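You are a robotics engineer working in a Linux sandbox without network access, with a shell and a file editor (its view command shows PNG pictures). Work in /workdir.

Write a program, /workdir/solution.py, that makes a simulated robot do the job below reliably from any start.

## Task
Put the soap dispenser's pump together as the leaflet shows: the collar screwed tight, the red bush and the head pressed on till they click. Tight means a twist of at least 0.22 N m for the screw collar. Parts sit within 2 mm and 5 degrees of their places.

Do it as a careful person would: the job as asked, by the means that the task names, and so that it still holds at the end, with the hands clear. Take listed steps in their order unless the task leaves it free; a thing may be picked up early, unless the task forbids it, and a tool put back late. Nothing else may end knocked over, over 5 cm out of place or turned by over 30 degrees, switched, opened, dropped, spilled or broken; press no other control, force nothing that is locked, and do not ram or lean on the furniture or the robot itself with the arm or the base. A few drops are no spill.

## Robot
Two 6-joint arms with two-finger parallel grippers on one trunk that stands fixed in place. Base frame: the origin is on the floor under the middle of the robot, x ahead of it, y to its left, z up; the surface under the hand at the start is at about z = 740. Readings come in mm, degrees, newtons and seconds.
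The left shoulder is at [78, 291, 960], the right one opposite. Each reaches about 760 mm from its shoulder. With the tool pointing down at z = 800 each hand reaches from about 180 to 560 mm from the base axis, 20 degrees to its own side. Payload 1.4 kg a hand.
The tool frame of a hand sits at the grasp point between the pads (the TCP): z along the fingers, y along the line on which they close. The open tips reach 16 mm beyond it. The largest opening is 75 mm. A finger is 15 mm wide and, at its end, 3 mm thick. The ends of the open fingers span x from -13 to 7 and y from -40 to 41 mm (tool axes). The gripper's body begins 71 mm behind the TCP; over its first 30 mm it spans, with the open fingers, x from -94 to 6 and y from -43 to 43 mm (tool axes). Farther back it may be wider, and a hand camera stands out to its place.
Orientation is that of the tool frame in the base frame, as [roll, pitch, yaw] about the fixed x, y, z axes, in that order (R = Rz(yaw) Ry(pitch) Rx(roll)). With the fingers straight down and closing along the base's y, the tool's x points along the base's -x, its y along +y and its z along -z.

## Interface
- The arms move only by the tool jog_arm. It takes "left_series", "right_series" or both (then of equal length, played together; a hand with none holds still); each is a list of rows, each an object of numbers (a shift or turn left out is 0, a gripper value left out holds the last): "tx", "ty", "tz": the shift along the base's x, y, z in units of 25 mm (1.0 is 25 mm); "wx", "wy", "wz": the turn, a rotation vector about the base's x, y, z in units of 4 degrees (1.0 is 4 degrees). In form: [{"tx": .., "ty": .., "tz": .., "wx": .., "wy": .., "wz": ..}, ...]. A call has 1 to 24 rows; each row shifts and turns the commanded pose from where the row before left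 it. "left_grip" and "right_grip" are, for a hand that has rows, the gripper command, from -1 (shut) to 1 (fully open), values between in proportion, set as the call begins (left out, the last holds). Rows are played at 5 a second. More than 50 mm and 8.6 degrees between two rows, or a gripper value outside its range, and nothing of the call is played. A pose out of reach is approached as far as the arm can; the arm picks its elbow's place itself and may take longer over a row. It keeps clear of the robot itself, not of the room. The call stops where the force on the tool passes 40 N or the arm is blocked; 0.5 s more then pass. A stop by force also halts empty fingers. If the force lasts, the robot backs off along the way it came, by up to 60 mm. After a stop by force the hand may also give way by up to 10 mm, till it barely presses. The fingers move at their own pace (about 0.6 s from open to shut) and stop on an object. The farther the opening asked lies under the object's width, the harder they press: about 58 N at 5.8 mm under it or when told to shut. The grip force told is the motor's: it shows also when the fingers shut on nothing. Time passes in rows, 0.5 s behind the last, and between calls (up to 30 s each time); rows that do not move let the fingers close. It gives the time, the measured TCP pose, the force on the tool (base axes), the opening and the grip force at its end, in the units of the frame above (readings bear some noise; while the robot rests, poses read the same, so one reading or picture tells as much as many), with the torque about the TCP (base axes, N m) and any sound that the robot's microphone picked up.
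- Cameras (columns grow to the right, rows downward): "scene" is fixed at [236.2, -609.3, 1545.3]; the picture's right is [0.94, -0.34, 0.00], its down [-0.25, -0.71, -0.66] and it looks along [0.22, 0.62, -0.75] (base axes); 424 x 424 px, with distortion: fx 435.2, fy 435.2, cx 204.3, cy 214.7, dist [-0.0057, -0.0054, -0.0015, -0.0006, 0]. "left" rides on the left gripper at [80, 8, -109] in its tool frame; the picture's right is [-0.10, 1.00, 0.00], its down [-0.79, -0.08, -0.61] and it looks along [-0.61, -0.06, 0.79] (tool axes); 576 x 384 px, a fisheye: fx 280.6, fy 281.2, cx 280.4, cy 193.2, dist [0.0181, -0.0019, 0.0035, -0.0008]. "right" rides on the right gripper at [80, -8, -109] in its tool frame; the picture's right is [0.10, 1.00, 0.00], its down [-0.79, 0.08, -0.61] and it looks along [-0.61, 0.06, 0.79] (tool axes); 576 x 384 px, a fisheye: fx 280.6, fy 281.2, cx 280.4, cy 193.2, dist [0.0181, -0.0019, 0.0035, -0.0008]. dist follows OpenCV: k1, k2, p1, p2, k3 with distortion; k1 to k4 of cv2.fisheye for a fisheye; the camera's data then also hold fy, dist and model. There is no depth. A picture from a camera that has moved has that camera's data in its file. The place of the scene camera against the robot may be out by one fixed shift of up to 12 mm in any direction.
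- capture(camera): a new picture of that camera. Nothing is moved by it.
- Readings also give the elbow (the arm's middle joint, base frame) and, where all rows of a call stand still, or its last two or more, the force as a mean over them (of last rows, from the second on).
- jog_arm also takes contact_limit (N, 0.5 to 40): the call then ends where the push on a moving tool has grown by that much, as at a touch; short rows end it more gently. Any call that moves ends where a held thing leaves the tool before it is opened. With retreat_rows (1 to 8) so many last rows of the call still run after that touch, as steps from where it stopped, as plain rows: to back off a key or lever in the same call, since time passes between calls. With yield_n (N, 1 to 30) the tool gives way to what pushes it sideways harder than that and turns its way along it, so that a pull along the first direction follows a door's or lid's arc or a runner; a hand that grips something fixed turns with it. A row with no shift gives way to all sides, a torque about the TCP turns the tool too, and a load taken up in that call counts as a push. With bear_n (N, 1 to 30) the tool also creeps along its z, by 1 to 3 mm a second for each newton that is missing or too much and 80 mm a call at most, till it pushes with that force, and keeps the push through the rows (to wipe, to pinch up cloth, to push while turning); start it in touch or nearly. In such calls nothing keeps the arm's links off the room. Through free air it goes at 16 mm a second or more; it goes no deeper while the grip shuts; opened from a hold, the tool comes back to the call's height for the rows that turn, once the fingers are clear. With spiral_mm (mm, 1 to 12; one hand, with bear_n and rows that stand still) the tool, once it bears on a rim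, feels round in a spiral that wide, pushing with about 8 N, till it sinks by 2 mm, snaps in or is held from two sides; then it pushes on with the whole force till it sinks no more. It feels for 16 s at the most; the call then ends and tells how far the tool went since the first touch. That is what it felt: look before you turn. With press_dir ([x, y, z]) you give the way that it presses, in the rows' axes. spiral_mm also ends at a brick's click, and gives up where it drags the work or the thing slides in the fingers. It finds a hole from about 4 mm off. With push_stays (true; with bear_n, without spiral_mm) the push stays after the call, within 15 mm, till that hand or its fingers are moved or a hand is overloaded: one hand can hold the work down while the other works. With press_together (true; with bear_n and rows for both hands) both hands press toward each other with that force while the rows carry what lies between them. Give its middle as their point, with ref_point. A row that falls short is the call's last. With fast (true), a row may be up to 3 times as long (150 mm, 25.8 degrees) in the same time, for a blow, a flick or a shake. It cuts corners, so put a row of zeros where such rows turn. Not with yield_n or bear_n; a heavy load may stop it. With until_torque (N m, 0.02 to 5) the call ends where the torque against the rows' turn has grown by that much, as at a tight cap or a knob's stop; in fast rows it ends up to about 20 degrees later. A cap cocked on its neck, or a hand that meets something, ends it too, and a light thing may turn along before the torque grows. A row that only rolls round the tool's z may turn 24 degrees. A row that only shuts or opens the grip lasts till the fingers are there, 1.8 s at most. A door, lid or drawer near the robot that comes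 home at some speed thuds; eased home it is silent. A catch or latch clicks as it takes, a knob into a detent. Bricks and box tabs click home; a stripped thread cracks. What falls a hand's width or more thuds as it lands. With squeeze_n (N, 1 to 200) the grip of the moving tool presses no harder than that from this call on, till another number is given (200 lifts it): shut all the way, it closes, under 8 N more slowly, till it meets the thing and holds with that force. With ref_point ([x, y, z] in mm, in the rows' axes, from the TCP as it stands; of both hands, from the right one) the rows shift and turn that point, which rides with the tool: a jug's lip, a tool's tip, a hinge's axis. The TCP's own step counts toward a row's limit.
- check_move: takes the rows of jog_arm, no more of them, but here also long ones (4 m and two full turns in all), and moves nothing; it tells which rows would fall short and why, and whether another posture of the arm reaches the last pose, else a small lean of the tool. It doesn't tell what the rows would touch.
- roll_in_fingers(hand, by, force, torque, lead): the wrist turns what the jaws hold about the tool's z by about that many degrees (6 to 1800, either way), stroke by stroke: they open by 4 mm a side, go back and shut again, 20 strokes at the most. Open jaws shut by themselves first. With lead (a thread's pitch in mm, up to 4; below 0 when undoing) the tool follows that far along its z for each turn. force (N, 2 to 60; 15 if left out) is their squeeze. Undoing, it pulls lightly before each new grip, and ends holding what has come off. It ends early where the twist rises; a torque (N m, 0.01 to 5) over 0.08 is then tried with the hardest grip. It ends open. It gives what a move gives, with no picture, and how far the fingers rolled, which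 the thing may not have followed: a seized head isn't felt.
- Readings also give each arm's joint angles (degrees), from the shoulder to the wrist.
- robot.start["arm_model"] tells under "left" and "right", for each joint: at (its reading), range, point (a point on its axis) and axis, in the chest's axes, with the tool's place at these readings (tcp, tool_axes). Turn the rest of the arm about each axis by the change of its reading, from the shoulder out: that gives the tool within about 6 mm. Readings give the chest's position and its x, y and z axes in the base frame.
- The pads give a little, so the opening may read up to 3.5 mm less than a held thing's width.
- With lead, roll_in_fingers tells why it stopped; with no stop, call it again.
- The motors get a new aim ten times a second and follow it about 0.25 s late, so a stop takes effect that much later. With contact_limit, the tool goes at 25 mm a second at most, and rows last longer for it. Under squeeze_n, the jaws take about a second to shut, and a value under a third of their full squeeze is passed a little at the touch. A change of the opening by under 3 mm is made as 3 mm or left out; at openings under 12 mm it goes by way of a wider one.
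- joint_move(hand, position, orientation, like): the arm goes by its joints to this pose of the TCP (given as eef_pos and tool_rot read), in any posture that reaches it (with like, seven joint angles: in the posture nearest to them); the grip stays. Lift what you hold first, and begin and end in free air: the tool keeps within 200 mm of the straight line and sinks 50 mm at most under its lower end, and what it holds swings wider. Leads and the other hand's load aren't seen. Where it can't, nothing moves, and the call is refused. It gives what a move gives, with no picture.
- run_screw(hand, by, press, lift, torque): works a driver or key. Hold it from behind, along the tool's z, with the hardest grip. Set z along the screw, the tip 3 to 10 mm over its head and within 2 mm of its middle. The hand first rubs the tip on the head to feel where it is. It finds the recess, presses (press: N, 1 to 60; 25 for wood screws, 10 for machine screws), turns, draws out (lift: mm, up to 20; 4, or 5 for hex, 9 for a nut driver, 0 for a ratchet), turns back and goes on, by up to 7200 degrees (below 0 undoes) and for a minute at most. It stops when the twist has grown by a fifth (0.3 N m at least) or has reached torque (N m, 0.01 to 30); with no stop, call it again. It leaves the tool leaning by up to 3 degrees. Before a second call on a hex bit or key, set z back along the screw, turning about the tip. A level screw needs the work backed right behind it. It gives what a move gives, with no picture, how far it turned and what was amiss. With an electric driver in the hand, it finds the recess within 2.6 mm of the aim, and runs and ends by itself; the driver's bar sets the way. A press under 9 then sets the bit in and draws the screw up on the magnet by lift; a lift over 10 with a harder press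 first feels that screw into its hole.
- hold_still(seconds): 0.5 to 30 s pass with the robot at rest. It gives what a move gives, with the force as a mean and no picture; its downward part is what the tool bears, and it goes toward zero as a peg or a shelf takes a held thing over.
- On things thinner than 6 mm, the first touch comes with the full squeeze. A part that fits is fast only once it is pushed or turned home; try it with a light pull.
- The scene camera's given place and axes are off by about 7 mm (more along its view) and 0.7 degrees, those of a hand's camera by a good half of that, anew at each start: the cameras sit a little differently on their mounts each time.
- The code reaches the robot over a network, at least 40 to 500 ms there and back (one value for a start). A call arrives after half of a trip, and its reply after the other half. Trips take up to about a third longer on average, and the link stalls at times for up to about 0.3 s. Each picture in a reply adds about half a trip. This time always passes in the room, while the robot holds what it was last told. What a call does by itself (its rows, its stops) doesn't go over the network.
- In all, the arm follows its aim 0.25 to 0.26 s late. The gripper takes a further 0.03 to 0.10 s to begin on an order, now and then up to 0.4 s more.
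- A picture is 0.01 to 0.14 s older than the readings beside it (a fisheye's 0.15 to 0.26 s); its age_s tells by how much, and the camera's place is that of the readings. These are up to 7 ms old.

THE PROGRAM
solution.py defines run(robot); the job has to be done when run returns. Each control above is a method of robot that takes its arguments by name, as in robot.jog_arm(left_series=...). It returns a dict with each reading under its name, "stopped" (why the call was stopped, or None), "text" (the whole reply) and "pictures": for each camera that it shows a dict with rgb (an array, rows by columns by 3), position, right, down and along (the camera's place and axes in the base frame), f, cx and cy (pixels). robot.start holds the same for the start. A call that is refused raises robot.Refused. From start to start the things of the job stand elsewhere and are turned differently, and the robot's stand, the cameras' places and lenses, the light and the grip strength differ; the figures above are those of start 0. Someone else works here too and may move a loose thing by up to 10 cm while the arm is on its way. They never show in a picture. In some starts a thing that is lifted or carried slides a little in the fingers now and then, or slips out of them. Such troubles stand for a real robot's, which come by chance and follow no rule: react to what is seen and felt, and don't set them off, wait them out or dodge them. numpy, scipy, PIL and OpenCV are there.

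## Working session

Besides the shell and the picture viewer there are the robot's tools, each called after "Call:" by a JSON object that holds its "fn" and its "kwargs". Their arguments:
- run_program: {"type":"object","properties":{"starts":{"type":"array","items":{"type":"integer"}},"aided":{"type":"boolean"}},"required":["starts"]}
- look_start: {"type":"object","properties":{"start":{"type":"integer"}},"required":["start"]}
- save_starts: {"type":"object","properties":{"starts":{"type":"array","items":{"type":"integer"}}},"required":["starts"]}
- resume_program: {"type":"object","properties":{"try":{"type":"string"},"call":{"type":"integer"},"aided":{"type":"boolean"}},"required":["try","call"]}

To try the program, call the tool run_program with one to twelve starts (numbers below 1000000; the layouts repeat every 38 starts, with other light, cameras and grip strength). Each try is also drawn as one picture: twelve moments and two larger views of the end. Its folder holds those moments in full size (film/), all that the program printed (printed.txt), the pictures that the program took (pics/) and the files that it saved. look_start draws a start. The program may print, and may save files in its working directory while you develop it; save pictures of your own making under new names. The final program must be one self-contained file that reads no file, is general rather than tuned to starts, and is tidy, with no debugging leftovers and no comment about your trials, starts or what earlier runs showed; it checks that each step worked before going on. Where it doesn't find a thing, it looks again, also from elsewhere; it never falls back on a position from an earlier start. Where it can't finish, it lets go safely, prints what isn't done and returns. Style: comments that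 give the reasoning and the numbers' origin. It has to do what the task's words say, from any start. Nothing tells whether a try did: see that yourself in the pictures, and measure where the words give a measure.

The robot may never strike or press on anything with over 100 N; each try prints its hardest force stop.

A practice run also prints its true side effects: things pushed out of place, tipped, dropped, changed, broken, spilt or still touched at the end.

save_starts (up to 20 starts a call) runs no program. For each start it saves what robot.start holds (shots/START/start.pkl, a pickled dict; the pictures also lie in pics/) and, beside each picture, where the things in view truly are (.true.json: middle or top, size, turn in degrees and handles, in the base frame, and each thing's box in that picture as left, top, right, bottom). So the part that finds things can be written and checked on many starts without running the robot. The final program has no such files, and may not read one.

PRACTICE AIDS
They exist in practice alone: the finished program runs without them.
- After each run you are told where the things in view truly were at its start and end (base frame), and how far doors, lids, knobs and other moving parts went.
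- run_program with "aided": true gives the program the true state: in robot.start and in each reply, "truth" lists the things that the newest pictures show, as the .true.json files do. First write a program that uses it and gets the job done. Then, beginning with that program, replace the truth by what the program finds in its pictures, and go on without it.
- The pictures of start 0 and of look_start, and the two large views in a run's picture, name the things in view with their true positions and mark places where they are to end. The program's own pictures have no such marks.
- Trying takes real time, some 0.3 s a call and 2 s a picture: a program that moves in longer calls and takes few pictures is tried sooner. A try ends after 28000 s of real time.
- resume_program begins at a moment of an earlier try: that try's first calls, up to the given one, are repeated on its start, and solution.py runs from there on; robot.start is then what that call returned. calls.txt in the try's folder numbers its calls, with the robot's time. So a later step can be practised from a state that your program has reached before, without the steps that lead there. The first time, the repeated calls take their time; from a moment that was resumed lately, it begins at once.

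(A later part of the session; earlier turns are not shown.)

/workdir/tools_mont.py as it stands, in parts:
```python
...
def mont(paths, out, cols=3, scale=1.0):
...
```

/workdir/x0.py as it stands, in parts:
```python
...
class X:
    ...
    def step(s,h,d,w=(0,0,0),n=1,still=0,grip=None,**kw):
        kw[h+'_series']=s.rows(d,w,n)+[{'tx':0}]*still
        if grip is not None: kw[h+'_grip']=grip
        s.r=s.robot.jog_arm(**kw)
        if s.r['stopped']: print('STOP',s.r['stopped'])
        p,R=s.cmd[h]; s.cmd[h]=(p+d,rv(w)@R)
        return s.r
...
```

```bash
cd /workdir && cat v0.py tools_shape.py tools_mont.py tools_truth.py tools_plot.py; cat solution.py | tail -60
```

```text
import numpy as np, cv2
from scipy.spatial.transform import Rotation as Rot
def unit(v): return v/np.linalg.norm(v,axis=-1,keepdims=True)
class View:
    def __init__(s,pic):
        s.pic=pic; s.rgb=pic['rgb'].astype(np.float32); s.p=np.array(pic['position'],float)
        s.R=Rot.from_matrix(np.c_[pic['right'],pic['down'],pic['along']]).as_matrix()
        s.f=np.array([pic['f'],pic['fy']]); s.c=np.array([pic['cx'],pic['cy']]); s.k=np.array(pic['dist']); s.fish=pic['model']=='fisheye'
    def px(s,P):
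        r=np.hypot(P[...,0],P[...,1])+1e-9; t=np.arctan2(r,P[...,2]); t2=t*t; k=s.k
        return s.c+s.f*P[...,:2]*(t*(1+t2*(k[0]+t2*(k[1]+t2*(k[2]+t2*k[3]))))/r)[...,None]
    def ray(s,uv):
        m=(np.asarray(uv,float)-s.c)/s.f; d=np.linalg.norm(m,axis=-1)+1e-9; t=d.copy(); k=s.k
        for _ in range(6): t2=t*t; t=d/(1+t2*(k[0]+t2*(k[1]+t2*(k[2]+t2*k[3]))))
        return np.concatenate([m*(np.sin(t)/d)[...,None],np.cos(t)[...,None]],-1)
class Shape:
    def __init__(s,prof):
        s.V=np.array(prof,float); V=s.V; D=np.roll(V,-1,0)-V; s.D=D; s.L=np.linalg.norm(D,axis=1); s.N=np.c_[D[:,1],-D[:,0]]/s.L[:,None]
        s.z0=V[:,1].min()-1; s.size=np.hypot(2*V[:,0].max(),np.ptp(V[:,1]))
        g=np.zeros((int((np.ptp(V[:,1])+2)*8),int((V[:,0].max()+1)*8)),np.uint8)
        cv2.fillPoly(g,[np.round((V-[0,s.z0])*8*16).astype(np.int32)],1,shift=4)
        s.grid=cv2.erode(g,np.ones((5,5),np.uint8))
    def inside(s,r,z):
        i=np.clip(((z-s.z0)*8+.5).astype(int),0,s.grid.shape[0]-1); j=np.clip((r*8+.5).astype(int),0,s.grid.shape[1]-1)
        return s.grid[i,j]>0
    def pts(s,i,f,th):
        q=s.V[i]+s.D[i]*f[:,None]; return np.c_[q[:,0]*np.cos(th),q[:,0]*np.sin(th),q[:,1]]
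    def outline(s,rho,zeta,step):
        I=[];F=[];TH=[];K=[]
        for i,(r,z) in enumerate(s.V):
            n1,n2=s.N[i-1],s.N[i]
            if r>0.01:
                n=max(8,int(2*np.pi*r/step)); th=(np.arange(n)+.5)*2*np.pi/n
                f1=n1[0]*(rho*np.cos(th)-r)+n1[1]*(zeta-z)>0; f2=n2[0]*(rho*np.cos(th)-r)+n2[1]*(zeta-z)>0
                convex=n1[0]*n2[1]-n1[1]*n2[0]>0
                ok=(f1&f2&(n1@n2<0.9))|((f1^f2)&convex)
                I+=[i]*ok.sum(); F+=[0]*ok.sum(); TH+=list(th[ok]); K+=list((f1^f2)[ok]*1)
            if n2[0]>1e-3:
                c=(r-n2[1]*(zeta-z)/n2[0])/rho
                if abs(c)<1:
                    n=max(1,int(s.L[i]/step))
                    for sg in(1,-1): I+=[i]*n; F+=list((np.arange(n)+.5)/n); TH+=[sg*np.arccos(c)]*n; K+=[2]*n
        I,F,TH,K=np.array(I),np.array(F,float),np.array(TH),np.array(K)
        P=s.pts(I,F,TH); d=unit([rho,0,zeta]-P)
        Q=P[:,None]+d[:,None]*np.arange(.7,s.size,.7)[None,:,None]
        ok=~s.inside(np.hypot(Q[...,0],Q[...,1]),Q[...,2]).any(1)
        T=np.where((K==2)[:,None],np.c_[s.D[I,0]*np.cos(TH),s.D[I,0]*np.sin(TH),s.D[I,1]],np.c_[-np.sin(TH),np.cos(TH),0*TH])
        return I[ok],F[ok],TH[ok],K[ok],unit(T[ok])
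def frame(c,a):
    e=-c; x=unit(e-(e@a)*a); return np.c_[x,np.cross(a,x),a],e@x,e@a
def edges(v,uv,n,L):
    t=np.arange(-L-1,L+1.01,.5); M=(uv[:,None]+n[:,None]*t[None,:,None]).astype(np.float32); tg=np.c_[-n[:,1],n[:,0]].astype(np.float32)[:,None]
    S=sum(cv2.remap(v.rgb,M+tg*k,None,cv2.INTER_CUBIC,borderMode=cv2.BORDER_REPLICATE) for k in(-1,0,1))/3
    G=np.linalg.norm(S[:,2:]-S[:,:-2],axis=2); t=t[1:-1]
    a,b,c=G[:,:-2],G[:,1:-1],G[:,2:]; pk=(b>=a)&(b>c)
    off=t[1:-1]+.25*np.clip((a-c)/np.minimum(a-2*b+c,-1e-6),-1,1)
    return off,np.where(pk,b,0)
def overlay(v,items,out=None,zoom=6,pad=12):
    U=[]
    for sh,c,a in items:
        B,rho,zeta=frame(c,a); I,F,TH,K,T=sh.outline(rho,zeta,np.linalg.norm(c)/280*2)
        U.append(v.px(c+sh.pts(I,F,TH)@B.T))
    U=np.vstack(U); lo=np.maximum(U.min(0)-pad,0).astype(int); hi=(U.max(0)+pad).astype(int)
    im=np.clip(v.rgb[lo[1]:hi[1],lo[0]:hi[0],::-1]*1.5,0,255).astype(np.uint8); im=cv2.resize(im,None,fx=zoom,fy=zoom,interpolation=cv2.INTER_CUBIC)
    for u in (U-lo+.5)*zoom-.5: cv2.circle(im,(int(round(u[0])),int(round(u[1]))),1,(0,255,0),-1)
    return cv2.rotate(im,cv2.ROTATE_180)
from v0 import *
import pickle
np.set_printoptions(suppress=True,linewidth=200,precision=2)
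# name: (parameters, free ones, profile)
M={
'seal ring':(dict(R=16.5,H=10,zf=6,rs=12.6,cs=1.0,ri=11.3),'zf rs ri cs',lambda p:[(p['ri'],0),(p['rs']-p['cs'],0),(p['rs'],2*p['cs']),(p['rs'],p['zf']),(p['R'],p['zf']),(p['R'],p['H']),(p['ri'],p['H'])]),
'pump barrel':(dict(R=15,H=80,r=10.6,ri=9,z1=68,z2=71,c=1.),'r ri z1 z2 c',lambda p:[(4,0),(p['r']-p['c'],0),(p['r'],2*p['c']),(p['r'],p['z1']),(p['R'],p['z1']),(p['R'],p['z2']),(p['r'],p['z2']),(p['r'],p['H']),(p['ri'],p['H']),(p['ri'],6),(4,2)]),
'dip tube':(dict(R=8,H=70,z=60,r=3,ri=6.3),'z ri r',lambda p:[(0,0),(p['r'],0),(p['r'],p['z']),(p['R'],p['z']),(p['R'],p['H']),(p['ri'],p['H']),(2,p['H']-6),(0,p['H']-6)]),
'pump piston':(dict(R=8.4,H=67,z=11,r=4.6,c=.8),'z r c',lambda p:[(0,0),(p['R']-.8,0),(p['R'],.8),(p['R'],p['z']-.8),(p['R']-.8,p['z']),(p['r'],p['z']),(p['r'],p['H']-p['c']),(p['r']-p['c'],p['H']),(0,p['H'])]),
'guide bush':(dict(R=10.5,H=15,z=6,rs=8.8,ri=5.2,c=.8),'z rs ri c',lambda p:[(p['ri']+1,0),(p['rs']-p['c'],0),(p['rs'],p['c']),(p['rs'],p['z']),(p['R'],p['z']),(p['R'],p['H']),(p['ri'],p['H']),(p['ri'],1)]),
'screw collar':(dict(R=20.5,H=23,ri=11.8,t=3),'ri t H',lambda p:[(17.5,0),(p['R'],0),(p['R'],p['H']),(p['ri'],p['H']),(p['ri'],p['H']-p['t']),(17.5,p['H']-p['t'])]),
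'pump head':(dict(R=16,H=25.5,z=15,r=7.5),'z r H',lambda p:[(5,0),(p['r'],0),(p['r'],p['z']),(p['R'],p['z']),(p['R'],p['H']),(0,p['H']),(0,12),(5,12)]),
'soap dispenser':(dict(R=30,H=142,z1=102,z2=122,r=16.5,ri=13.2,l1=25,l2=85),'z1 z2 r ri',lambda p:[(0,0),(p['R'],0),(p['R'],p['z1']),(p['r'],p['z2']),(p['r'],p['H']),(p['ri'],p['H']),(p['ri'],p['z2']),(28,100),(28,3),(0,3)]),
'valve ball':(dict(R=6),'',lambda p:[(p['R']*np.sin(a),p['R']*(1-np.cos(a))) for a in np.linspace(0,np.pi,19)]),
}
def shape(n,p=None): return Shape(M[n][2](p or M[n][0]))
def shift_search(v,sh,c,a,W=45):
    gx=cv2.Sobel(v.rgb,cv2.CV_32F,1,0)/8; gy=cv2.Sobel(v.rgb,cv2.CV_32F,0,1)/8; best=(-1,)
    for sc in (.92,.96,1,1.04,1.08):
        cc=c*sc; B,rho,zeta=frame(cc,a); I,F,TH,K,T=sh.outline(rho,zeta,np.linalg.norm(c)/280*4); P=cc+sh.pts(I,F,TH)@B.T; uv=v.px(P); t=unit(v.px(P+.1*T@B.T)-uv); n=np.c_[t[:,1],-t[:,0]]
        S=np.zeros((2*W+1,2*W+1)); pad=300; GX=np.pad(gx,((pad,pad),(pad,pad),(0,0))); GY=np.pad(gy,((pad,pad),(pad,pad),(0,0)))
        for (x,y),m in zip(np.round(uv).astype(int)+pad,n):
            if min(x,y)<W or x+W>=GX.shape[1] or y+W>=GX.shape[0]: continue
            sl=np.s_[y-W:y+W+1,x-W:x+W+1]; g=np.linalg.norm(GX[sl]*m[0]+GY[sl]*m[1],axis=2); o=np.linalg.norm(-GX[sl]*m[1]+GY[sl]*m[0],axis=2); S+=np.maximum(g-o,0)/(g+6)
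        S/=len(uv); k=np.unravel_index(S.argmax(),S.shape)
        if S.max()>best[0]: best=(S.max(),cc,np.array(k[::-1])-W,uv.mean(0))
    _,cc,d,u=best; D=Rot.align_vectors([v.ray(u+d)],[v.ray(u)])[0].as_matrix()
    return D@cc,D@a
def fit(name,obs,free=None,tilt_sd=3.):
    p=dict(M[name][0]); free=(M[name][1] if free is None else free).split(); obs=[list(o)+[o[2]] for o in obs]; p0=dict(p)
    for it,sg in enumerate([3,2.5,2,1.5,1.2,1,.8,.7,.6,.6,.6,.6]):
        sh=shape(name,p); nx=5*len(obs)+len(free); H=np.zeros((nx,nx)); g=np.zeros(nx); Bs=[]; rms=[]
        for k,(v,c,a,a0) in enumerate(obs):
            B,rho,zeta=frame(c,a); Bs.append(B); I,F,TH,K,T=sh.outline(rho,zeta,np.linalg.norm(c)/280*1.5); Lc=sh.pts(I,F,TH); P=c+Lc@B.T; uv=v.px(P); t=unit(v.px(P+.1*T@B.T)-uv); n=np.c_[t[:,1],-t[:,0]]
            off,st=edges(v,uv,n,6); w=st**2/(st**2+8**2)*np.exp(-off**2/2/sg**2); W=w.sum(1); r=(w*off).sum(1)/(W+1e-9); W=W/(W+.15)
            J=np.zeros((len(uv),nx)); D=[np.eye(3)[0],np.eye(3)[1],np.eye(3)[2],np.outer(Lc[:,2],B[:,0])-np.outer(Lc[:,0],a),np.outer(Lc[:,2],B[:,1])-np.outer(Lc[:,1],a)]
            for j,d in enumerate(D): J[:,5*k+j]=((v.px(P+1e-3*d)-uv)*n).sum(1)*1e3
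            if it>2:
                for j,f in enumerate(free):
                    q=dict(p); q[f]+=.01; J[:,5*len(obs)+j]=((v.px(c+shape(name,q).pts(I,F,TH)@B.T)-uv)*n).sum(1)*100
            H+=J.T@(J*W[:,None]); g+=J.T@(W*r); rms.append(np.sqrt((W*r*r).sum()/W.sum()))
            for j in (0,1): H[5*k+3+j,5*k+3+j]+=1/np.radians(tilt_sd)**2; g[5*k+3+j]+=(a0@B[:,j])/np.radians(tilt_sd)**2
        for j,f in enumerate(free): H[5*len(obs)+j,5*len(obs)+j]+=.5; g[5*len(obs)+j]+=.5*(p0[f]-p[f])
        dx=np.linalg.solve(H+1e-3*np.eye(nx),g)
        for k,o in enumerate(obs): o[1]=o[1]+dx[5*k:5*k+3]; o[2]=unit(o[2]+Bs[k][:,:2]@dx[5*k+3:5*k+5])
        for j,f in enumerate(free): p[f]+=dx[5*len(obs)+j]
    return p,obs,np.array(rms)
import sys, cv2, numpy as np
def mont(paths, out, cols=3, scale=1.0):
    ims=[cv2.imread(p) if isinstance(p,str) else p for p in paths]
    ims=[cv2.resize(i,None,fx=scale,fy=scale,interpolation=cv2.INTER_CUBIC) for i in ims]
    h=max(i.shape[0] for i in ims); w=max(i.shape[1] for i in ims)
    rows=(len(ims)+cols-1)//cols
    M=np.zeros((rows*h,cols*w,3),np.uint8)
    for k,i in enumerate(ims):
        M[(k//cols)*h:(k//cols)*h+i.shape[0],(k%cols)*w:(k%cols)*w+i.shape[1]]=i
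    cv2.imwrite(out,M)
if __name__=='__main__':
    mont(sys.argv[4:],sys.argv[1],int(sys.argv[2]),float(sys.argv[3]))
import json
def truth(s):
    T={}
    for c in ['scene','left','right']:
        for t in json.load(open(f'/workdir/shots/{s}/pics/000_{c}.true.json'))['things']:
            n=t['name']
            if n=='drying board': n='board%d'%t['size'][0]
            T[n]=t
    return T
import numpy as np, cv2
COL=[(200,0,0),(0,0,220),(0,150,0),(0,140,200),(150,0,150),(90,90,90)]
def plot(series,w=600,h=300,title='',dots=False):
    im=np.full((h,w,3),255,np.uint8)
    xs=np.concatenate([np.asarray(s[0],float) for s in series]); ys=np.concatenate([np.asarray(s[1],float) for s in series])
    x0,x1,y0,y1=xs.min(),xs.max()+1e-9,ys.min(),ys.max()+1e-9
    for k,(x,y) in enumerate(series):
        P=np.c_[40+(np.asarray(x)-x0)/(x1-x0)*(w-50),h-20-(np.asarray(y)-y0)/(y1-y0)*(h-40)].astype(np.int32)
        if not dots: cv2.polylines(im,[P],False,COL[k%6],1,cv2.LINE_AA)
        for p in P: cv2.circle(im,tuple(int(v) for v in p),2,COL[k%6],-1)
    f=cv2.FONT_HERSHEY_SIMPLEX
    for t,p in ((f'{y1:.2f}',(0,22)),(f'{y0:.2f}',(0,h-20)),(f'{x0:.1f}',(40,h-4)),(f'{x1:.1f}',(w-50,h-4)),(title,(80,14))): cv2.putText(im,t,p,f,0.42,(0,0,0),1,cv2.LINE_AA)
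    return im
    R=Rb@Rx(q[4])@Rz(q[5])
    return W+R@[44,0,166.3],R
def ik(h,p,R):
    W=p-R@[44,0,166.3]-BASE[h]
    q0=np.degrees(np.arctan2(W[1],W[0])); M=Rz(-q0)@R
    b=np.degrees(np.arctan2(M[0,2],M[2,2]))%360; q4=-np.degrees(np.arcsin(M[1,2])); q5=np.degrees(np.arctan2(M[1,0],M[1,1]))
    r=np.hypot(W[0],W[1])-20-74*np.sin(np.radians(b)); z=W[2]-74*np.cos(np.radians(b))
    c=(r*r+z*z-264**2-252.24**2)/(2*264*252.24)
    if c>1: return None
    e=np.arccos(c); q1=np.degrees(np.arctan2(r,z)-np.arctan2(252.24*np.sin(e),264+252.24*np.cos(e))); q2=np.degrees(e)+13.76
    return np.array([q0,q1,q2,b-q1-q2,q4,q5])
def qread(h,r):
    a=r[h+'_joint angles']; s=1 if h=='right' else -1
    return np.array([s*a[0],a[1],a[3],a[4],s*(a[5]-90),s*a[6]])
def elbow(h,q): return BASE[h]+Rz(q[0])@([20,0,0]+Ry(q[1])@[0,0,264])
def qfine(h,r):
    q0=qread(h,r); R0=Rot.from_euler('xyz',r[h+'_tool_rot'],degrees=True).as_matrix()
    def res(q):
        p,R=fk(h,q)
        return np.r_[(q-q0)/.04,(p-r[h+'_eef_pos'])/.1,(elbow(h,q)-r[h+'_elbow'])/.1,Rot.from_matrix(R@R0.T).as_rotvec(degrees=True)/.04]
    f=res(q0); J=np.array([(res(q0+1e-3*e)-f)*1e3 for e in np.eye(6)]).T
    return q0-np.linalg.lstsq(J,f,rcond=None)[0]
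def qrows(h,q,Q):
    rows=[]; p0,R0=fk(h,q)
    for qq in Q:
        p,R=fk(h,qq); rows.append(dict(zip(['tx','ty','tz','wx','wy','wz'],[float(v) for v in np.r_[(p-p0)/25,Rot.from_matrix(R@R0.T).as_rotvec(degrees=True)/4]]))); p0,R0=p,R
    return rows
LIM=np.array([[-140,140],[-85,115],[18,172],[-86,86],[-86,86],[-115,115]])
def okq(q): return q is not None and (q>LIM[:,0]).all() and (q<LIM[:,1]).all()
def goq(x,T,still=2,**kw):
    Q={}
    n=1
    for h,q in T.items():
        q0=ik(h,*x.cmd[h]); P=[fk(h,q0+(q-q0)*s) for s in np.linspace(0,1,11)]
        n=max(n,int(max(max(np.linalg.norm(b[0]-a[0])/40,np.degrees(Rot.from_matrix(b[1]@a[1].T).magnitude())/7.5) for a,b in zip(P,P[1:]))*10)+1)
    rows={h:qrows(h,ik(h,*x.cmd[h]),[ik(h,*x.cmd[h])+(q-ik(h,*x.cmd[h]))*min(1,k/n) for k in range(1,n+1+still)]) for h,q in T.items()}
    for k in range(0,n+still,24):
        x.r=x.robot.jog_arm(**{h+'_series':rows[h][k:k+24] for h in T},**kw)
        if x.r['stopped']: print('STOP',x.r['stopped'])
    for h,q in T.items(): x.cmd[h]=fk(h,q)
def run(robot):
    x=X(robot); out=open('out.txt','w'); np.set_printoptions(suppress=True,linewidth=200,precision=1)
    def rep(h,t): 
        p,R=x.pose(h); print(t,x.r['t'],'dp',p-x.cmd[h][0],'p',p,x.r[h+'_wrist_force'],x.r[h+'_grip_width'],x.r['stopped'],file=out)
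    goq(x,{'left':ik('left',np.array([300,200,1000.]),ori(-40,0)),'right':ik('right',np.array([300,-200,1000.]),ori(40,40))})
    goq(x,{'right':ik('right',np.array([300,-70,940.]),ori(55,52))})
    for yaw,g in((-35,1),(-35,-1),(-125,-1),(-125,1),(55,1),(10,0)):
        goq(x,{'left':ik('left',np.array([375,45,915.]),ori(yaw,0))},left_grip=g,right_grip=1,still=4); rep('left','show'); x.cap('right','side'); x.cap('left','own')
    x.save()
    goq(x,{'left':ik('left',np.array([300,300,1000.]),ori(0,0)),'right':ik('right',np.array([300,-300,1000.]),ori(0,0))},right_grip=-1)
    h='right'; goq(x,{h:ik(h,np.array([340,-430,800.]),ori(-20,10))}); rep(h,'over')
    for k in range(16): x.step(h,np.array([0,0,-4.])); rep(h,'down')
    for k in range(4): x.step(h,np.array([0,0,8.])); rep(h,'up')
    x.go(h,[340,-430,790],ori(-20,10)); rep(h,'over')
    x.step(h,np.array([0,0,-60.]),n=20,contact_limit=8); rep(h,'contact')
    x.cmd[h]=x.pose(h); x.step(h,np.array([0,0,30.]),n=3,still=2); rep(h,'up30')
    x.step(h,np.array([0,0,-25.]),n=3,still=2); rep(h,'down25')
    x.step(h,np.array([0,0,0.]),n=10,bear_n=10); rep(h,'bear'); print(x.r['text'][-400:],file=out)
    x.step(h,np.array([0,0,0.]),n=3); rep(h,'still')
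    x.step(h,np.array([0,0,30.]),n=3,still=2); rep(h,'up30')
```

View /workdir/start0/pics/000_right.png

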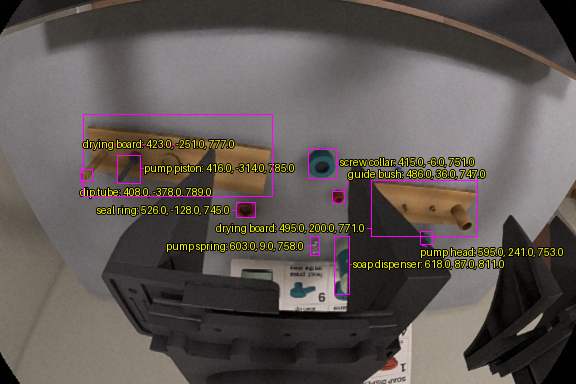

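```bash
cd /workdir && ls runs runs/006_start4 runs/009_start4 | head -60; python3 -c "
import pickle,numpy as np
L=pickle.load(open('runs/006_start4/log.pkl','rb'))
print([(l['tag'],l['cam']) for l in L])
print(L[0]['truth'])
print({k:v for k,v in L[0]['pic'].items() if k!='rgb'})
print(L[0]['r'])
"
```

```text
runs:
002_start1
004_start4
005_start4
006_start4
007_start4
007_start7
008_start7
009_start16
009_start4
009_start8
010_start16
011_start8

runs/006_start4:
calls.txt
film
film.png
joint.npy
log.pkl
pics
printed.txt
solution.py

runs/009_start4:
calls.txt
film
film.png
log.pkl
out.txt
pics
printed.txt
solution.py
[('dip tube', 'right'), ('dip tube', 'right'), ('pump piston', 'right'), ('pump piston', 'right'), ('seal ring', 'right'), ('screw collar', 'right'), ('pump spring', 'right'), ('pump spring', 'right'), ('bottle', 'right'), ('valve ball', 'left'), ('guide bush', 'left'), ('pump head', 'left'), ('pump barrel', 'left')]
[{'name': 'soap dispenser', 'centre': [516.0, -29.0, 811.0], 'size': [60.0, 60.0, 142.0], 'yaw': 96.0, 'tilt': 0, 'foot_top_z': [740.0, 882.0]}, {'name': 'seal ring', 'centre': [569.0, -213.0, 745.0], 'size': [33.0, 33.0, 10.0], 'yaw': 28.0, 'tilt': 0, 'foot_top_z': [740.0, 750.0]}, {'name': 'pump barrel', 'centre': [554.0, 174.0, 780.0], 'size': [32.0, 30.0, 80.0], 'yaw': 119.0, 'tilt': 0, 'foot_top_z': [740.0, 820.0]}, {'name': 'dip tube', 'centre': [448.0, -413.0, 789.0], 'size': [16.0, 16.0, 70.0], 'yaw': -83.0, 'tilt': 0, 'foot_top_z': [754.0, 824.0]}, {'name': 'valve ball', 'centre': [354.0, 80.0, 746.0], 'size': [12.0, 12.0, 12.0], 'yaw': 103.0, 'tilt': 0, 'foot_top_z': [740.0, 752.0]}, {'name': 'pump spring', 'centre': [379.0, -86.0, 758.0], 'size': [17.0, 17.0, 36.0], 'yaw': -132.0, 'tilt': 0, 'foot_top_z': [740.0, 776.0]}, {'name':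 'pump piston', 'centre': [441.0, -350.0, 785.0], 'size': [17.0, 17.0, 67.0], 'yaw': -83.0, 'tilt': 0, 'foot_top_z': [752.0, 819.0]}, {'name': 'guide bush', 'centre': [436.0, 31.0, 747.0], 'size': [21.0, 21.0, 15.0], 'yaw': 68.0, 'tilt': 0, 'foot_top_z': [740.0, 755.0]}, {'name': 'screw collar', 'centre': [559.0, -126.0, 751.0], 'size': [41.0, 41.0, 23.0], 'yaw': -116.0, 'tilt': 0, 'foot_top_z': [740.0, 763.0]}, {'name': 'pump head', 'centre': [478.0, 106.0, 765.0], 'size': [32.0, 58.0, 26.0], 'yaw': 52.0, 'tilt': 0, 'foot_top_z': [752.0, 777.0]}, {'name': 'drying board', 'centre': [434.0, -286.0, 777.0], 'size': [320.0, 90.0, 74.0], 'yaw': -83.0, 'tilt': 0, 'foot_top_z': [740.0, 814.0]}, {'name': 'drying board', 'centre': [436.0, 173.0, 771.0], 'size': [256.0, 90.0, 62.0], 'yaw': -88.0, 'tilt': 0, 'foot_top_z': [740.0, 802.0]}, {'name': 'leaflet', 'centre': [734.0, -112.0, 873.0], 'size': [420.0, 193.0, 265.0], 'yaw': -85.0, 'tilt': 0, 'foot_top_z': [740.0, 1005.0]}]
{'position': array([ 329. , -386.8,  879.9]), 'right': array([ 0.2023,  0.9781, -0.0496]), 'down': array([ 0.3753, -0.0307,  0.9264]), 'along': array([ 0.9046, -0.2061, -0.3733]), 'f': 280.6, 'cx': 280.4, 'cy': 193.2, 'fy': 281.2, 'dist': array([ 0.0181, -0.0019,  0.0035, -0.0008]), 'model': 'fisheye', 'age_s': 0.22}
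{'stopped': None, 't': 8.9, 'left_eef_pos': [249.9, 304.3, 1001.1], 'left_tool_rot': [179.4, -0.3, -179.9], 'left_wrist_force': [1.1, -0.5, 1.0], 'left_mean force': [1.6, -0.72, 0.9], 'left_moment': [0.05, 0.01, 0.03], 'left_grip_width': 75.1, 'left_grasp_force': 0.1, 'left_joint angles': [-0.7, -7.9, 0.0, 107.2, 81.0, 90.6, -0.6], 'left_elbow': [43.9, 300.1, 1221.0], 'right_eef_pos': [450.1, -414.0, 824.6], 'right_tool_rot': [-180.0, 30.4, 163.5], 'right_wrist_force': [0.0, 0.3, 1.7], 'right_mean force': [0.13, 0.31, 1.36], 'right_moment': [-0.04, 0.05, -0.02], 'right_grip_width': 75.1, 'right_grasp_force': 0.0, 'right_joint angles': [-16.2, 22.3, 0.0, 118.0, 9.3, 90.2, 0.3], 'right_elbow': [175.0, -334.1, 1203.9], "right joints allow a turn about the tool's z of": [120.0, -120.0], 'chest position': [0.1, -0.0, 960.2], 'chest axes': [[1.0, 0.0, 0.0], [0.0, 1.0, 0.0], [0.0, 0.0, 1.0]], 'truth': [{'name': 'soap dispenser', 'centre': [516.0, -29.0, 811.0], 'size': [60.0, 60.0, 142.0], 'yaw': 96.0, 'tilt': 0, 'foot_top_z': [740.0, 882.0]}, {'name': 'seal ring', 'centre': [569.0, -213.0, 745.0], 'size': [33.0, 33.0, 10.0], 'yaw': 28.0, 'tilt': 0, 'foot_top_z': [740.0, 750.0]}, {'name': 'pump barrel', 'centre': [554.0, 174.0, 780.0], 'size': [32.0, 30.0, 80.0], 'yaw': 119.0, 'tilt': 0, 'foot_top_z': [740.0, 820.0]}, {'name': 'dip tube', 'centre': [448.0, -413.0, 789.0], 'size': [16.0, 16.0, 70.0], 'yaw': -83.0, 'tilt': 0, 'foot_top_z': [754.0, 824.0]}, {'name': 'valve ball', 'centre': [354.0, 80.0, 746.0], 'size': [12.0, 12.0, 12.0], 'yaw': 103.0, 'tilt': 0, 'foot_top_z': [740.0, 752.0]}, {'name': 'pump spring', 'centre': [379.0, -86.0, 758.0], 'size': [17.0, 17.0, 36.0], 'yaw': -132.0, 'tilt': 0, 'foot_top_z': [740.0, 776.0]}, {'name': 'pump piston', 'centre': [441.0, -350.0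, 785.0], 'size': [17.0, 17.0, 67.0], 'yaw': -83.0, 'tilt': 0, 'foot_top_z': [752.0, 819.0]}, {'name': 'guide bush', 'centre': [436.0, 31.0, 747.0], 'size': [21.0, 21.0, 15.0], 'yaw': 68.0, 'tilt': 0, 'foot_top_z': [740.0, 755.0]}, {'name': 'screw collar', 'centre': [559.0, -126.0, 751.0], 'size': [41.0, 41.0, 23.0], 'yaw': -116.0, 'tilt': 0, 'foot_top_z': [740.0, 763.0]}, {'name': 'pump head', 'centre': [478.0, 106.0, 765.0], 'size': [32.0, 58.0, 26.0], 'yaw': 52.0, 'tilt': 0, 'foot_top_z': [752.0, 777.0]}, {'name': 'drying board', 'centre': [434.0, -286.0, 777.0], 'size': [320.0, 90.0, 74.0], 'yaw': -83.0, 'tilt': 0, 'foot_top_z': [740.0, 814.0]}, {'name': 'drying board', 'centre': [436.0, 173.0, 771.0], 'size': [256.0, 90.0, 62.0], 'yaw': -88.0, 'tilt': 0, 'foot_top_z': [740.0, 802.0]}, {'name': 'leaflet', 'centre': [734.0, -112.0, 873.0], 'size': [420.0, 193.0, 265.0], 'yaw': -85.0, 'tilt': 0, 'foot_top_z': [740.0, 1005.0]}]}
```

```bash
cd /workdir && python3 -c "
import pickle,numpy as np,cv2
from tools_mont import mont
L=pickle.load(open('runs/006_start4/log.pkl','rb'))
ims=[cv2.rotate(l['pic']['rgb'][:,:,::-1].copy(),cv2.ROTATE_180)[60:330,130:460] for l in L[:12]]
mont(ims,'tmp/a.png',4,1.2)
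L=pickle.load(open('runs/005_start4/log.pkl','rb'))
print([(l['tag'],l['cam']) for l in L])
"; ls tmp
```

```text
[('leaf', 'right'), ('leaf', 'right'), ('leaf', 'right')]
a.png
j.png
m.png
```

View /workdir/tmp/a.png

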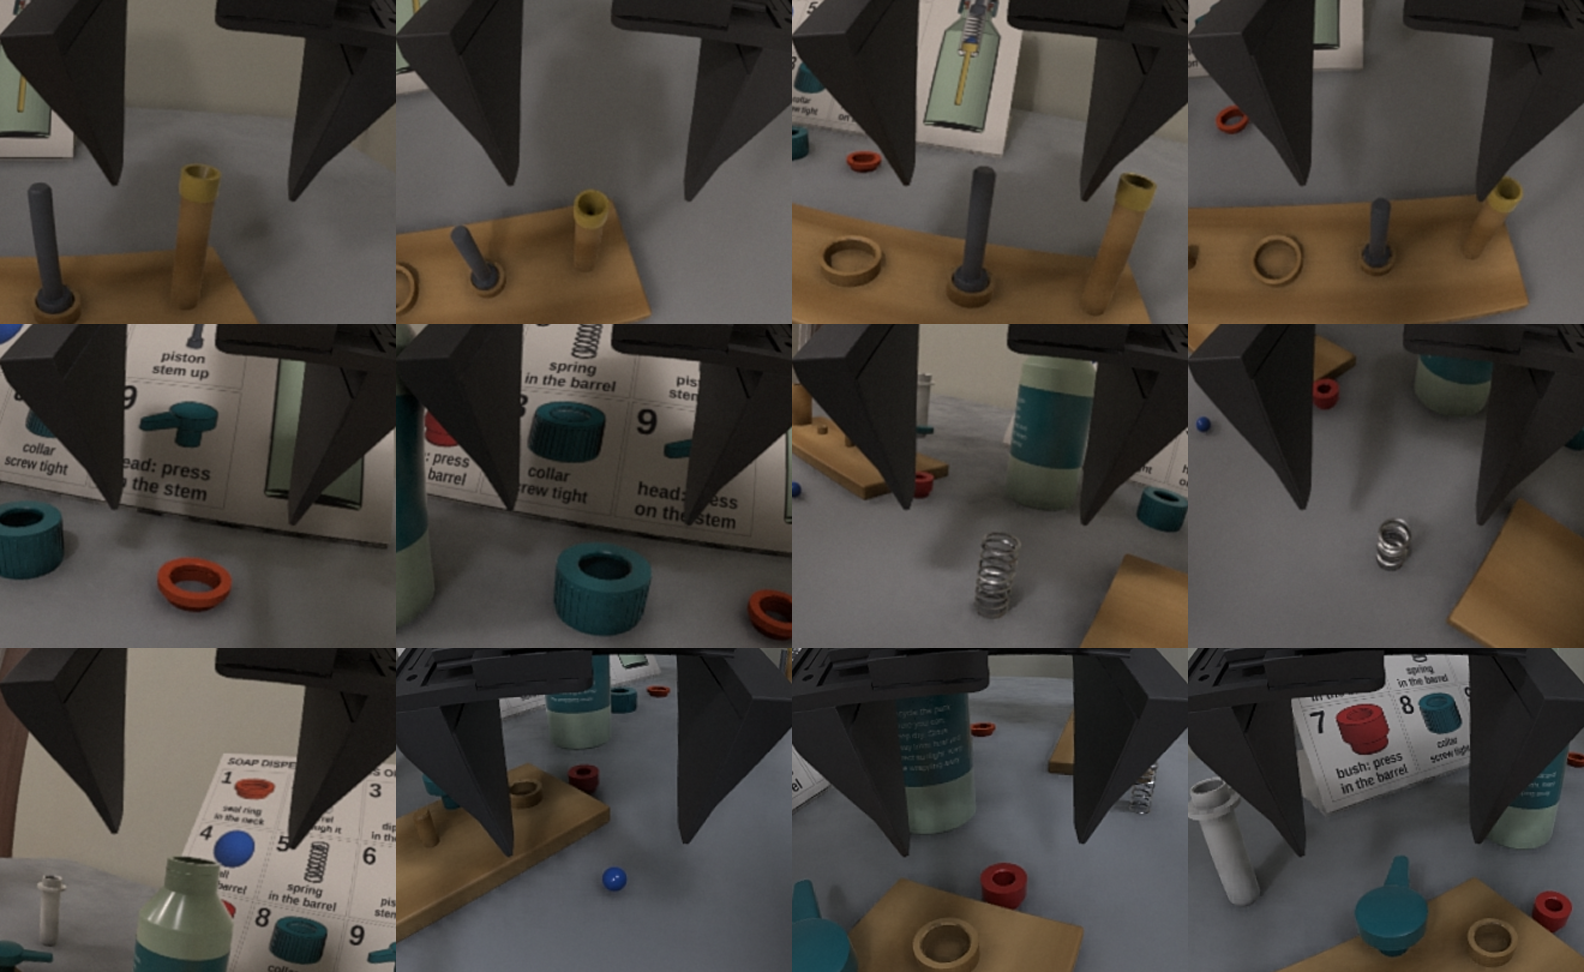

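```bash
cd /workdir && python3 -c "
import pickle,numpy as np,cv2
from tools_mont import mont
L=pickle.load(open('runs/009_start4/log.pkl','rb'))
G=[l for l in L if l['tag']=='grip']
print([(l['cam'],l['r'][l['cam']+'_grip_width']) for l in G])
g=lambda a:(255*(a/255.)**.55).astype(np.uint8)
ims=[g(l['pic']['rgb'][:,:,::-1]) for l in G if l['cam']=='right']
mont(ims,'tmp/a.png',2,1.5)
L=pickle.load(open('runs/011_start8/log.pkl','rb'))
ims=[cv2.rotate(g(l['pic']['rgb'][:,:,::-1]),cv2.ROTATE_180) for l in L if l['tag']=='side']
mont(ims,'tmp/b.png',3,1)
"
```

```text
[('left', 75.1), ('right', 75.1), ('left', 38.1), ('right', 38.1), ('left', 15.1), ('right', 15.1), ('left', 0.0), ('right', 0.0)]
```

View /workdir/tmp/a.png

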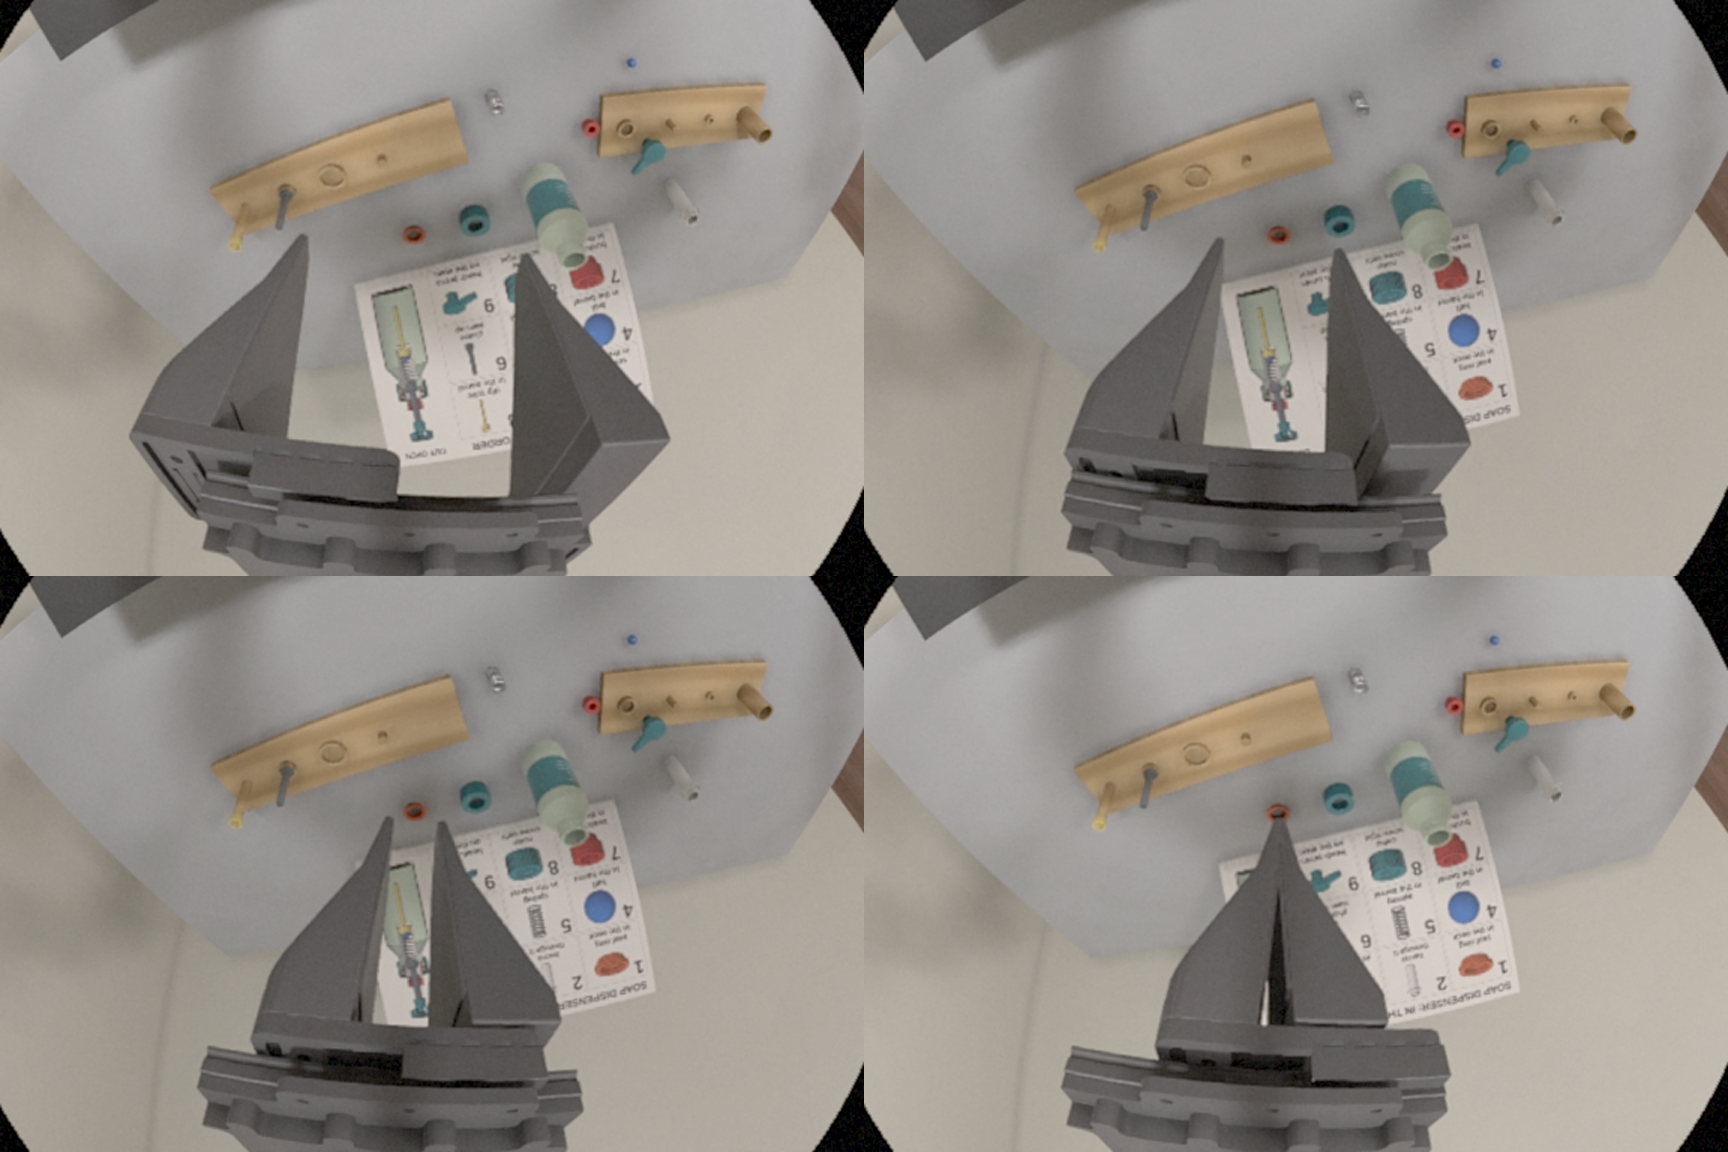

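View /workdir/tmp/b.png

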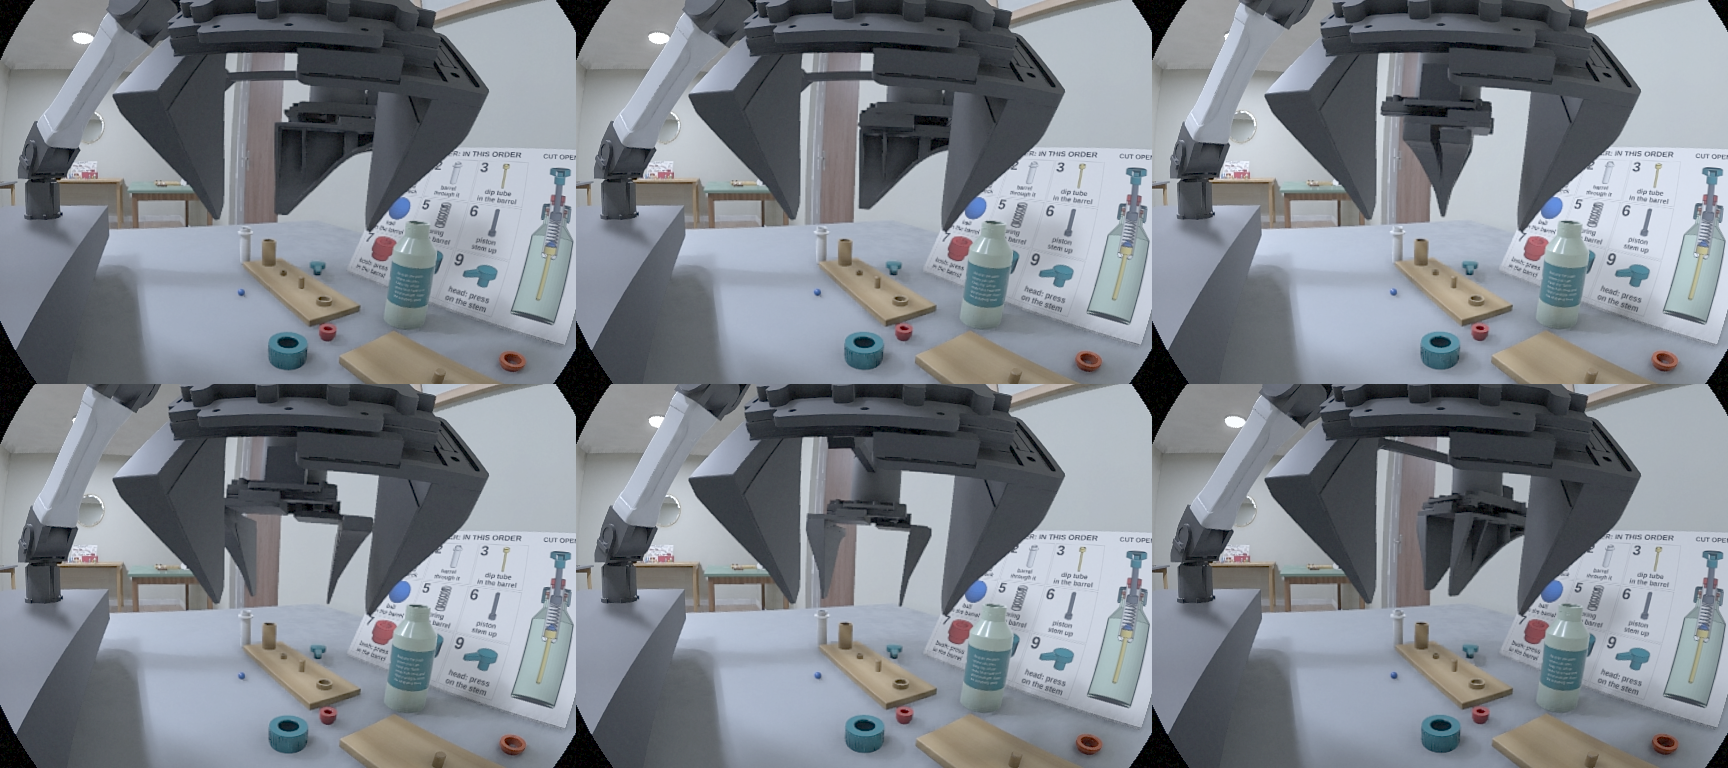

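```bash
mkdir -p /workdir/src && cd /workdir && cat > src/a_geometry.py <<'EOF'
import cv2
import numpy as np
from scipy.spatial import ConvexHull

# ======================================================================================
# Geometry.  Millimetres and degrees throughout; a pose is a 4 x 4 matrix.
# ======================================================================================

EX, EY, EZ = np.eye(3)


def norm(v):
    return np.linalg.norm(v, axis=-1)


def unit(v):
    return v / (norm(v)[..., None] + 1e-12)


def turn(vector):
    """Rotation matrix of a rotation vector."""
    return cv2.Rodrigues(np.radians(np.asarray(vector, float)))[0]


def turn_vector(R):
    """Rotation vector of a rotation matrix (OpenCV's own rounds small turns to zero)."""
    sine = np.array([R[2, 1] - R[1, 2], R[0, 2] - R[2, 0], R[1, 0] - R[0, 1]]) / 2
    cosine = (np.trace(R) - 1) / 2
    if cosine < -0.9:
        return np.degrees(cv2.Rodrigues(np.ascontiguousarray(R))[0].ravel())
    return unit(sine) * np.degrees(np.arctan2(norm(sine), cosine))


def angle(a, b):
    return np.degrees(np.arctan2(norm(np.cross(a, b)), np.sum(a * b, -1)))


def swing(a, b):
    """The least rotation that takes direction a to direction b."""
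    axis = np.cross(a, b)
    if norm(axis) < 1e-9:
        axis = np.cross(a, EX if abs(a[0]) < 0.9 else EY)
    return turn(unit(axis) * angle(a, b))


def pose(place=(0, 0, 0), R=np.eye(3)):
    T = np.eye(4)
    T[:3, :3], T[:3, 3] = R, place
    return T


def inverse(T):
    return pose(-T[:3, :3].T @ T[:3, 3], T[:3, :3].T)


def carry(T, points):
    return np.asarray(points, float) @ T[:3, :3].T + T[:3, 3]


def nudge(T, step):
    """T after a small step (shift, rotation vector) in its own axes."""
    return T @ pose(step[:3], turn(step[3:]))


def gap(A, B):
    """The step that nudges A to B."""
    D = inverse(A) @ B
    return np.r_[D[:3, 3], turn_vector(D[:3, :3])]


def shifted(T, shift):
    return pose(shift) @ T


def slopes(function, size, h=1e-3):
    """Jacobian at zero of a function of `size` numbers."""
    at_zero = function(np.zeros(size))
    return np.array([function(h * e) - at_zero for e in np.eye(size)]).T / h
EOF
python3 - <<'EOF'
import json,glob
d=json.load(open('/workdir/shots/6/pics/000_left.true.json'))
print(json.dumps(d)[:1500])
EOF
```

```text
{"time_s": 0.0, "things": [{"name": "soap dispenser", "centre": [439.0, 6.0, 811.0], "size": [60.0, 60.0, 142.0], "yaw": -78.0, "tilt": 0, "foot_top_z": [740.0, 882.0], "box": [181, 142, 235, 217]}, {"name": "seal ring", "centre": [526.0, 15.0, 745.0], "size": [33.0, 33.0, 10.0], "yaw": -110.0, "tilt": 0, "foot_top_z": [740.0, 750.0], "box": [225, 193, 242, 208]}, {"name": "pump barrel", "centre": [590.0, 377.0, 753.0], "size": [32.0, 30.0, 80.0], "yaw": 99.0, "tilt": 86, "foot_top_z": [729.0, 778.0], "box": [418, 194, 435, 232]}, {"name": "dip tube", "centre": [449.0, -371.0, 789.0], "size": [16.0, 16.0, 70.0], "yaw": -91.0, "tilt": 0, "foot_top_z": [754.0, 824.0], "box": [36, 204, 45, 214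]}, {"name": "valve ball", "centre": [536.0, 73.0, 746.0], "size": [12.0, 12.0, 12.0], "yaw": 144.0, "tilt": 0, "foot_top_z": [740.0, 752.0]}, {"name": "pump spring", "centre": [544.0, -374.0, 758.0], "size": [17.0, 17.0, 36.0], "yaw": -140.0, "tilt": 0, "foot_top_z": [740.0, 776.0], "box": [70, 213, 83, 230]}, {"name": "pump piston", "centre": [450.0, -307.0, 785.0], "size": [17.0, 17.0, 67.0], "yaw": -91.0, "tilt": 0, "foot_top_z": [752.0, 819.0], "box": [58, 184, 78, 209]}, {"name": "guide bush", "centre": [398.0, 118.0, 759.0], "size": [21.0, 21.0, 15.0], "yaw": 3.0, "tilt": 0, "foot_top_z": [752.0, 767.0], "box": [275, 127, 290, 143]}, {"name": "screw collar", "centre": [351.0, -197.0, 751.0], "size": [41.0, 41.0, 23.0], "yaw": -149.0, "tilt": 0, "foot_top_z": [740.0, 763.0], "box": [7
```

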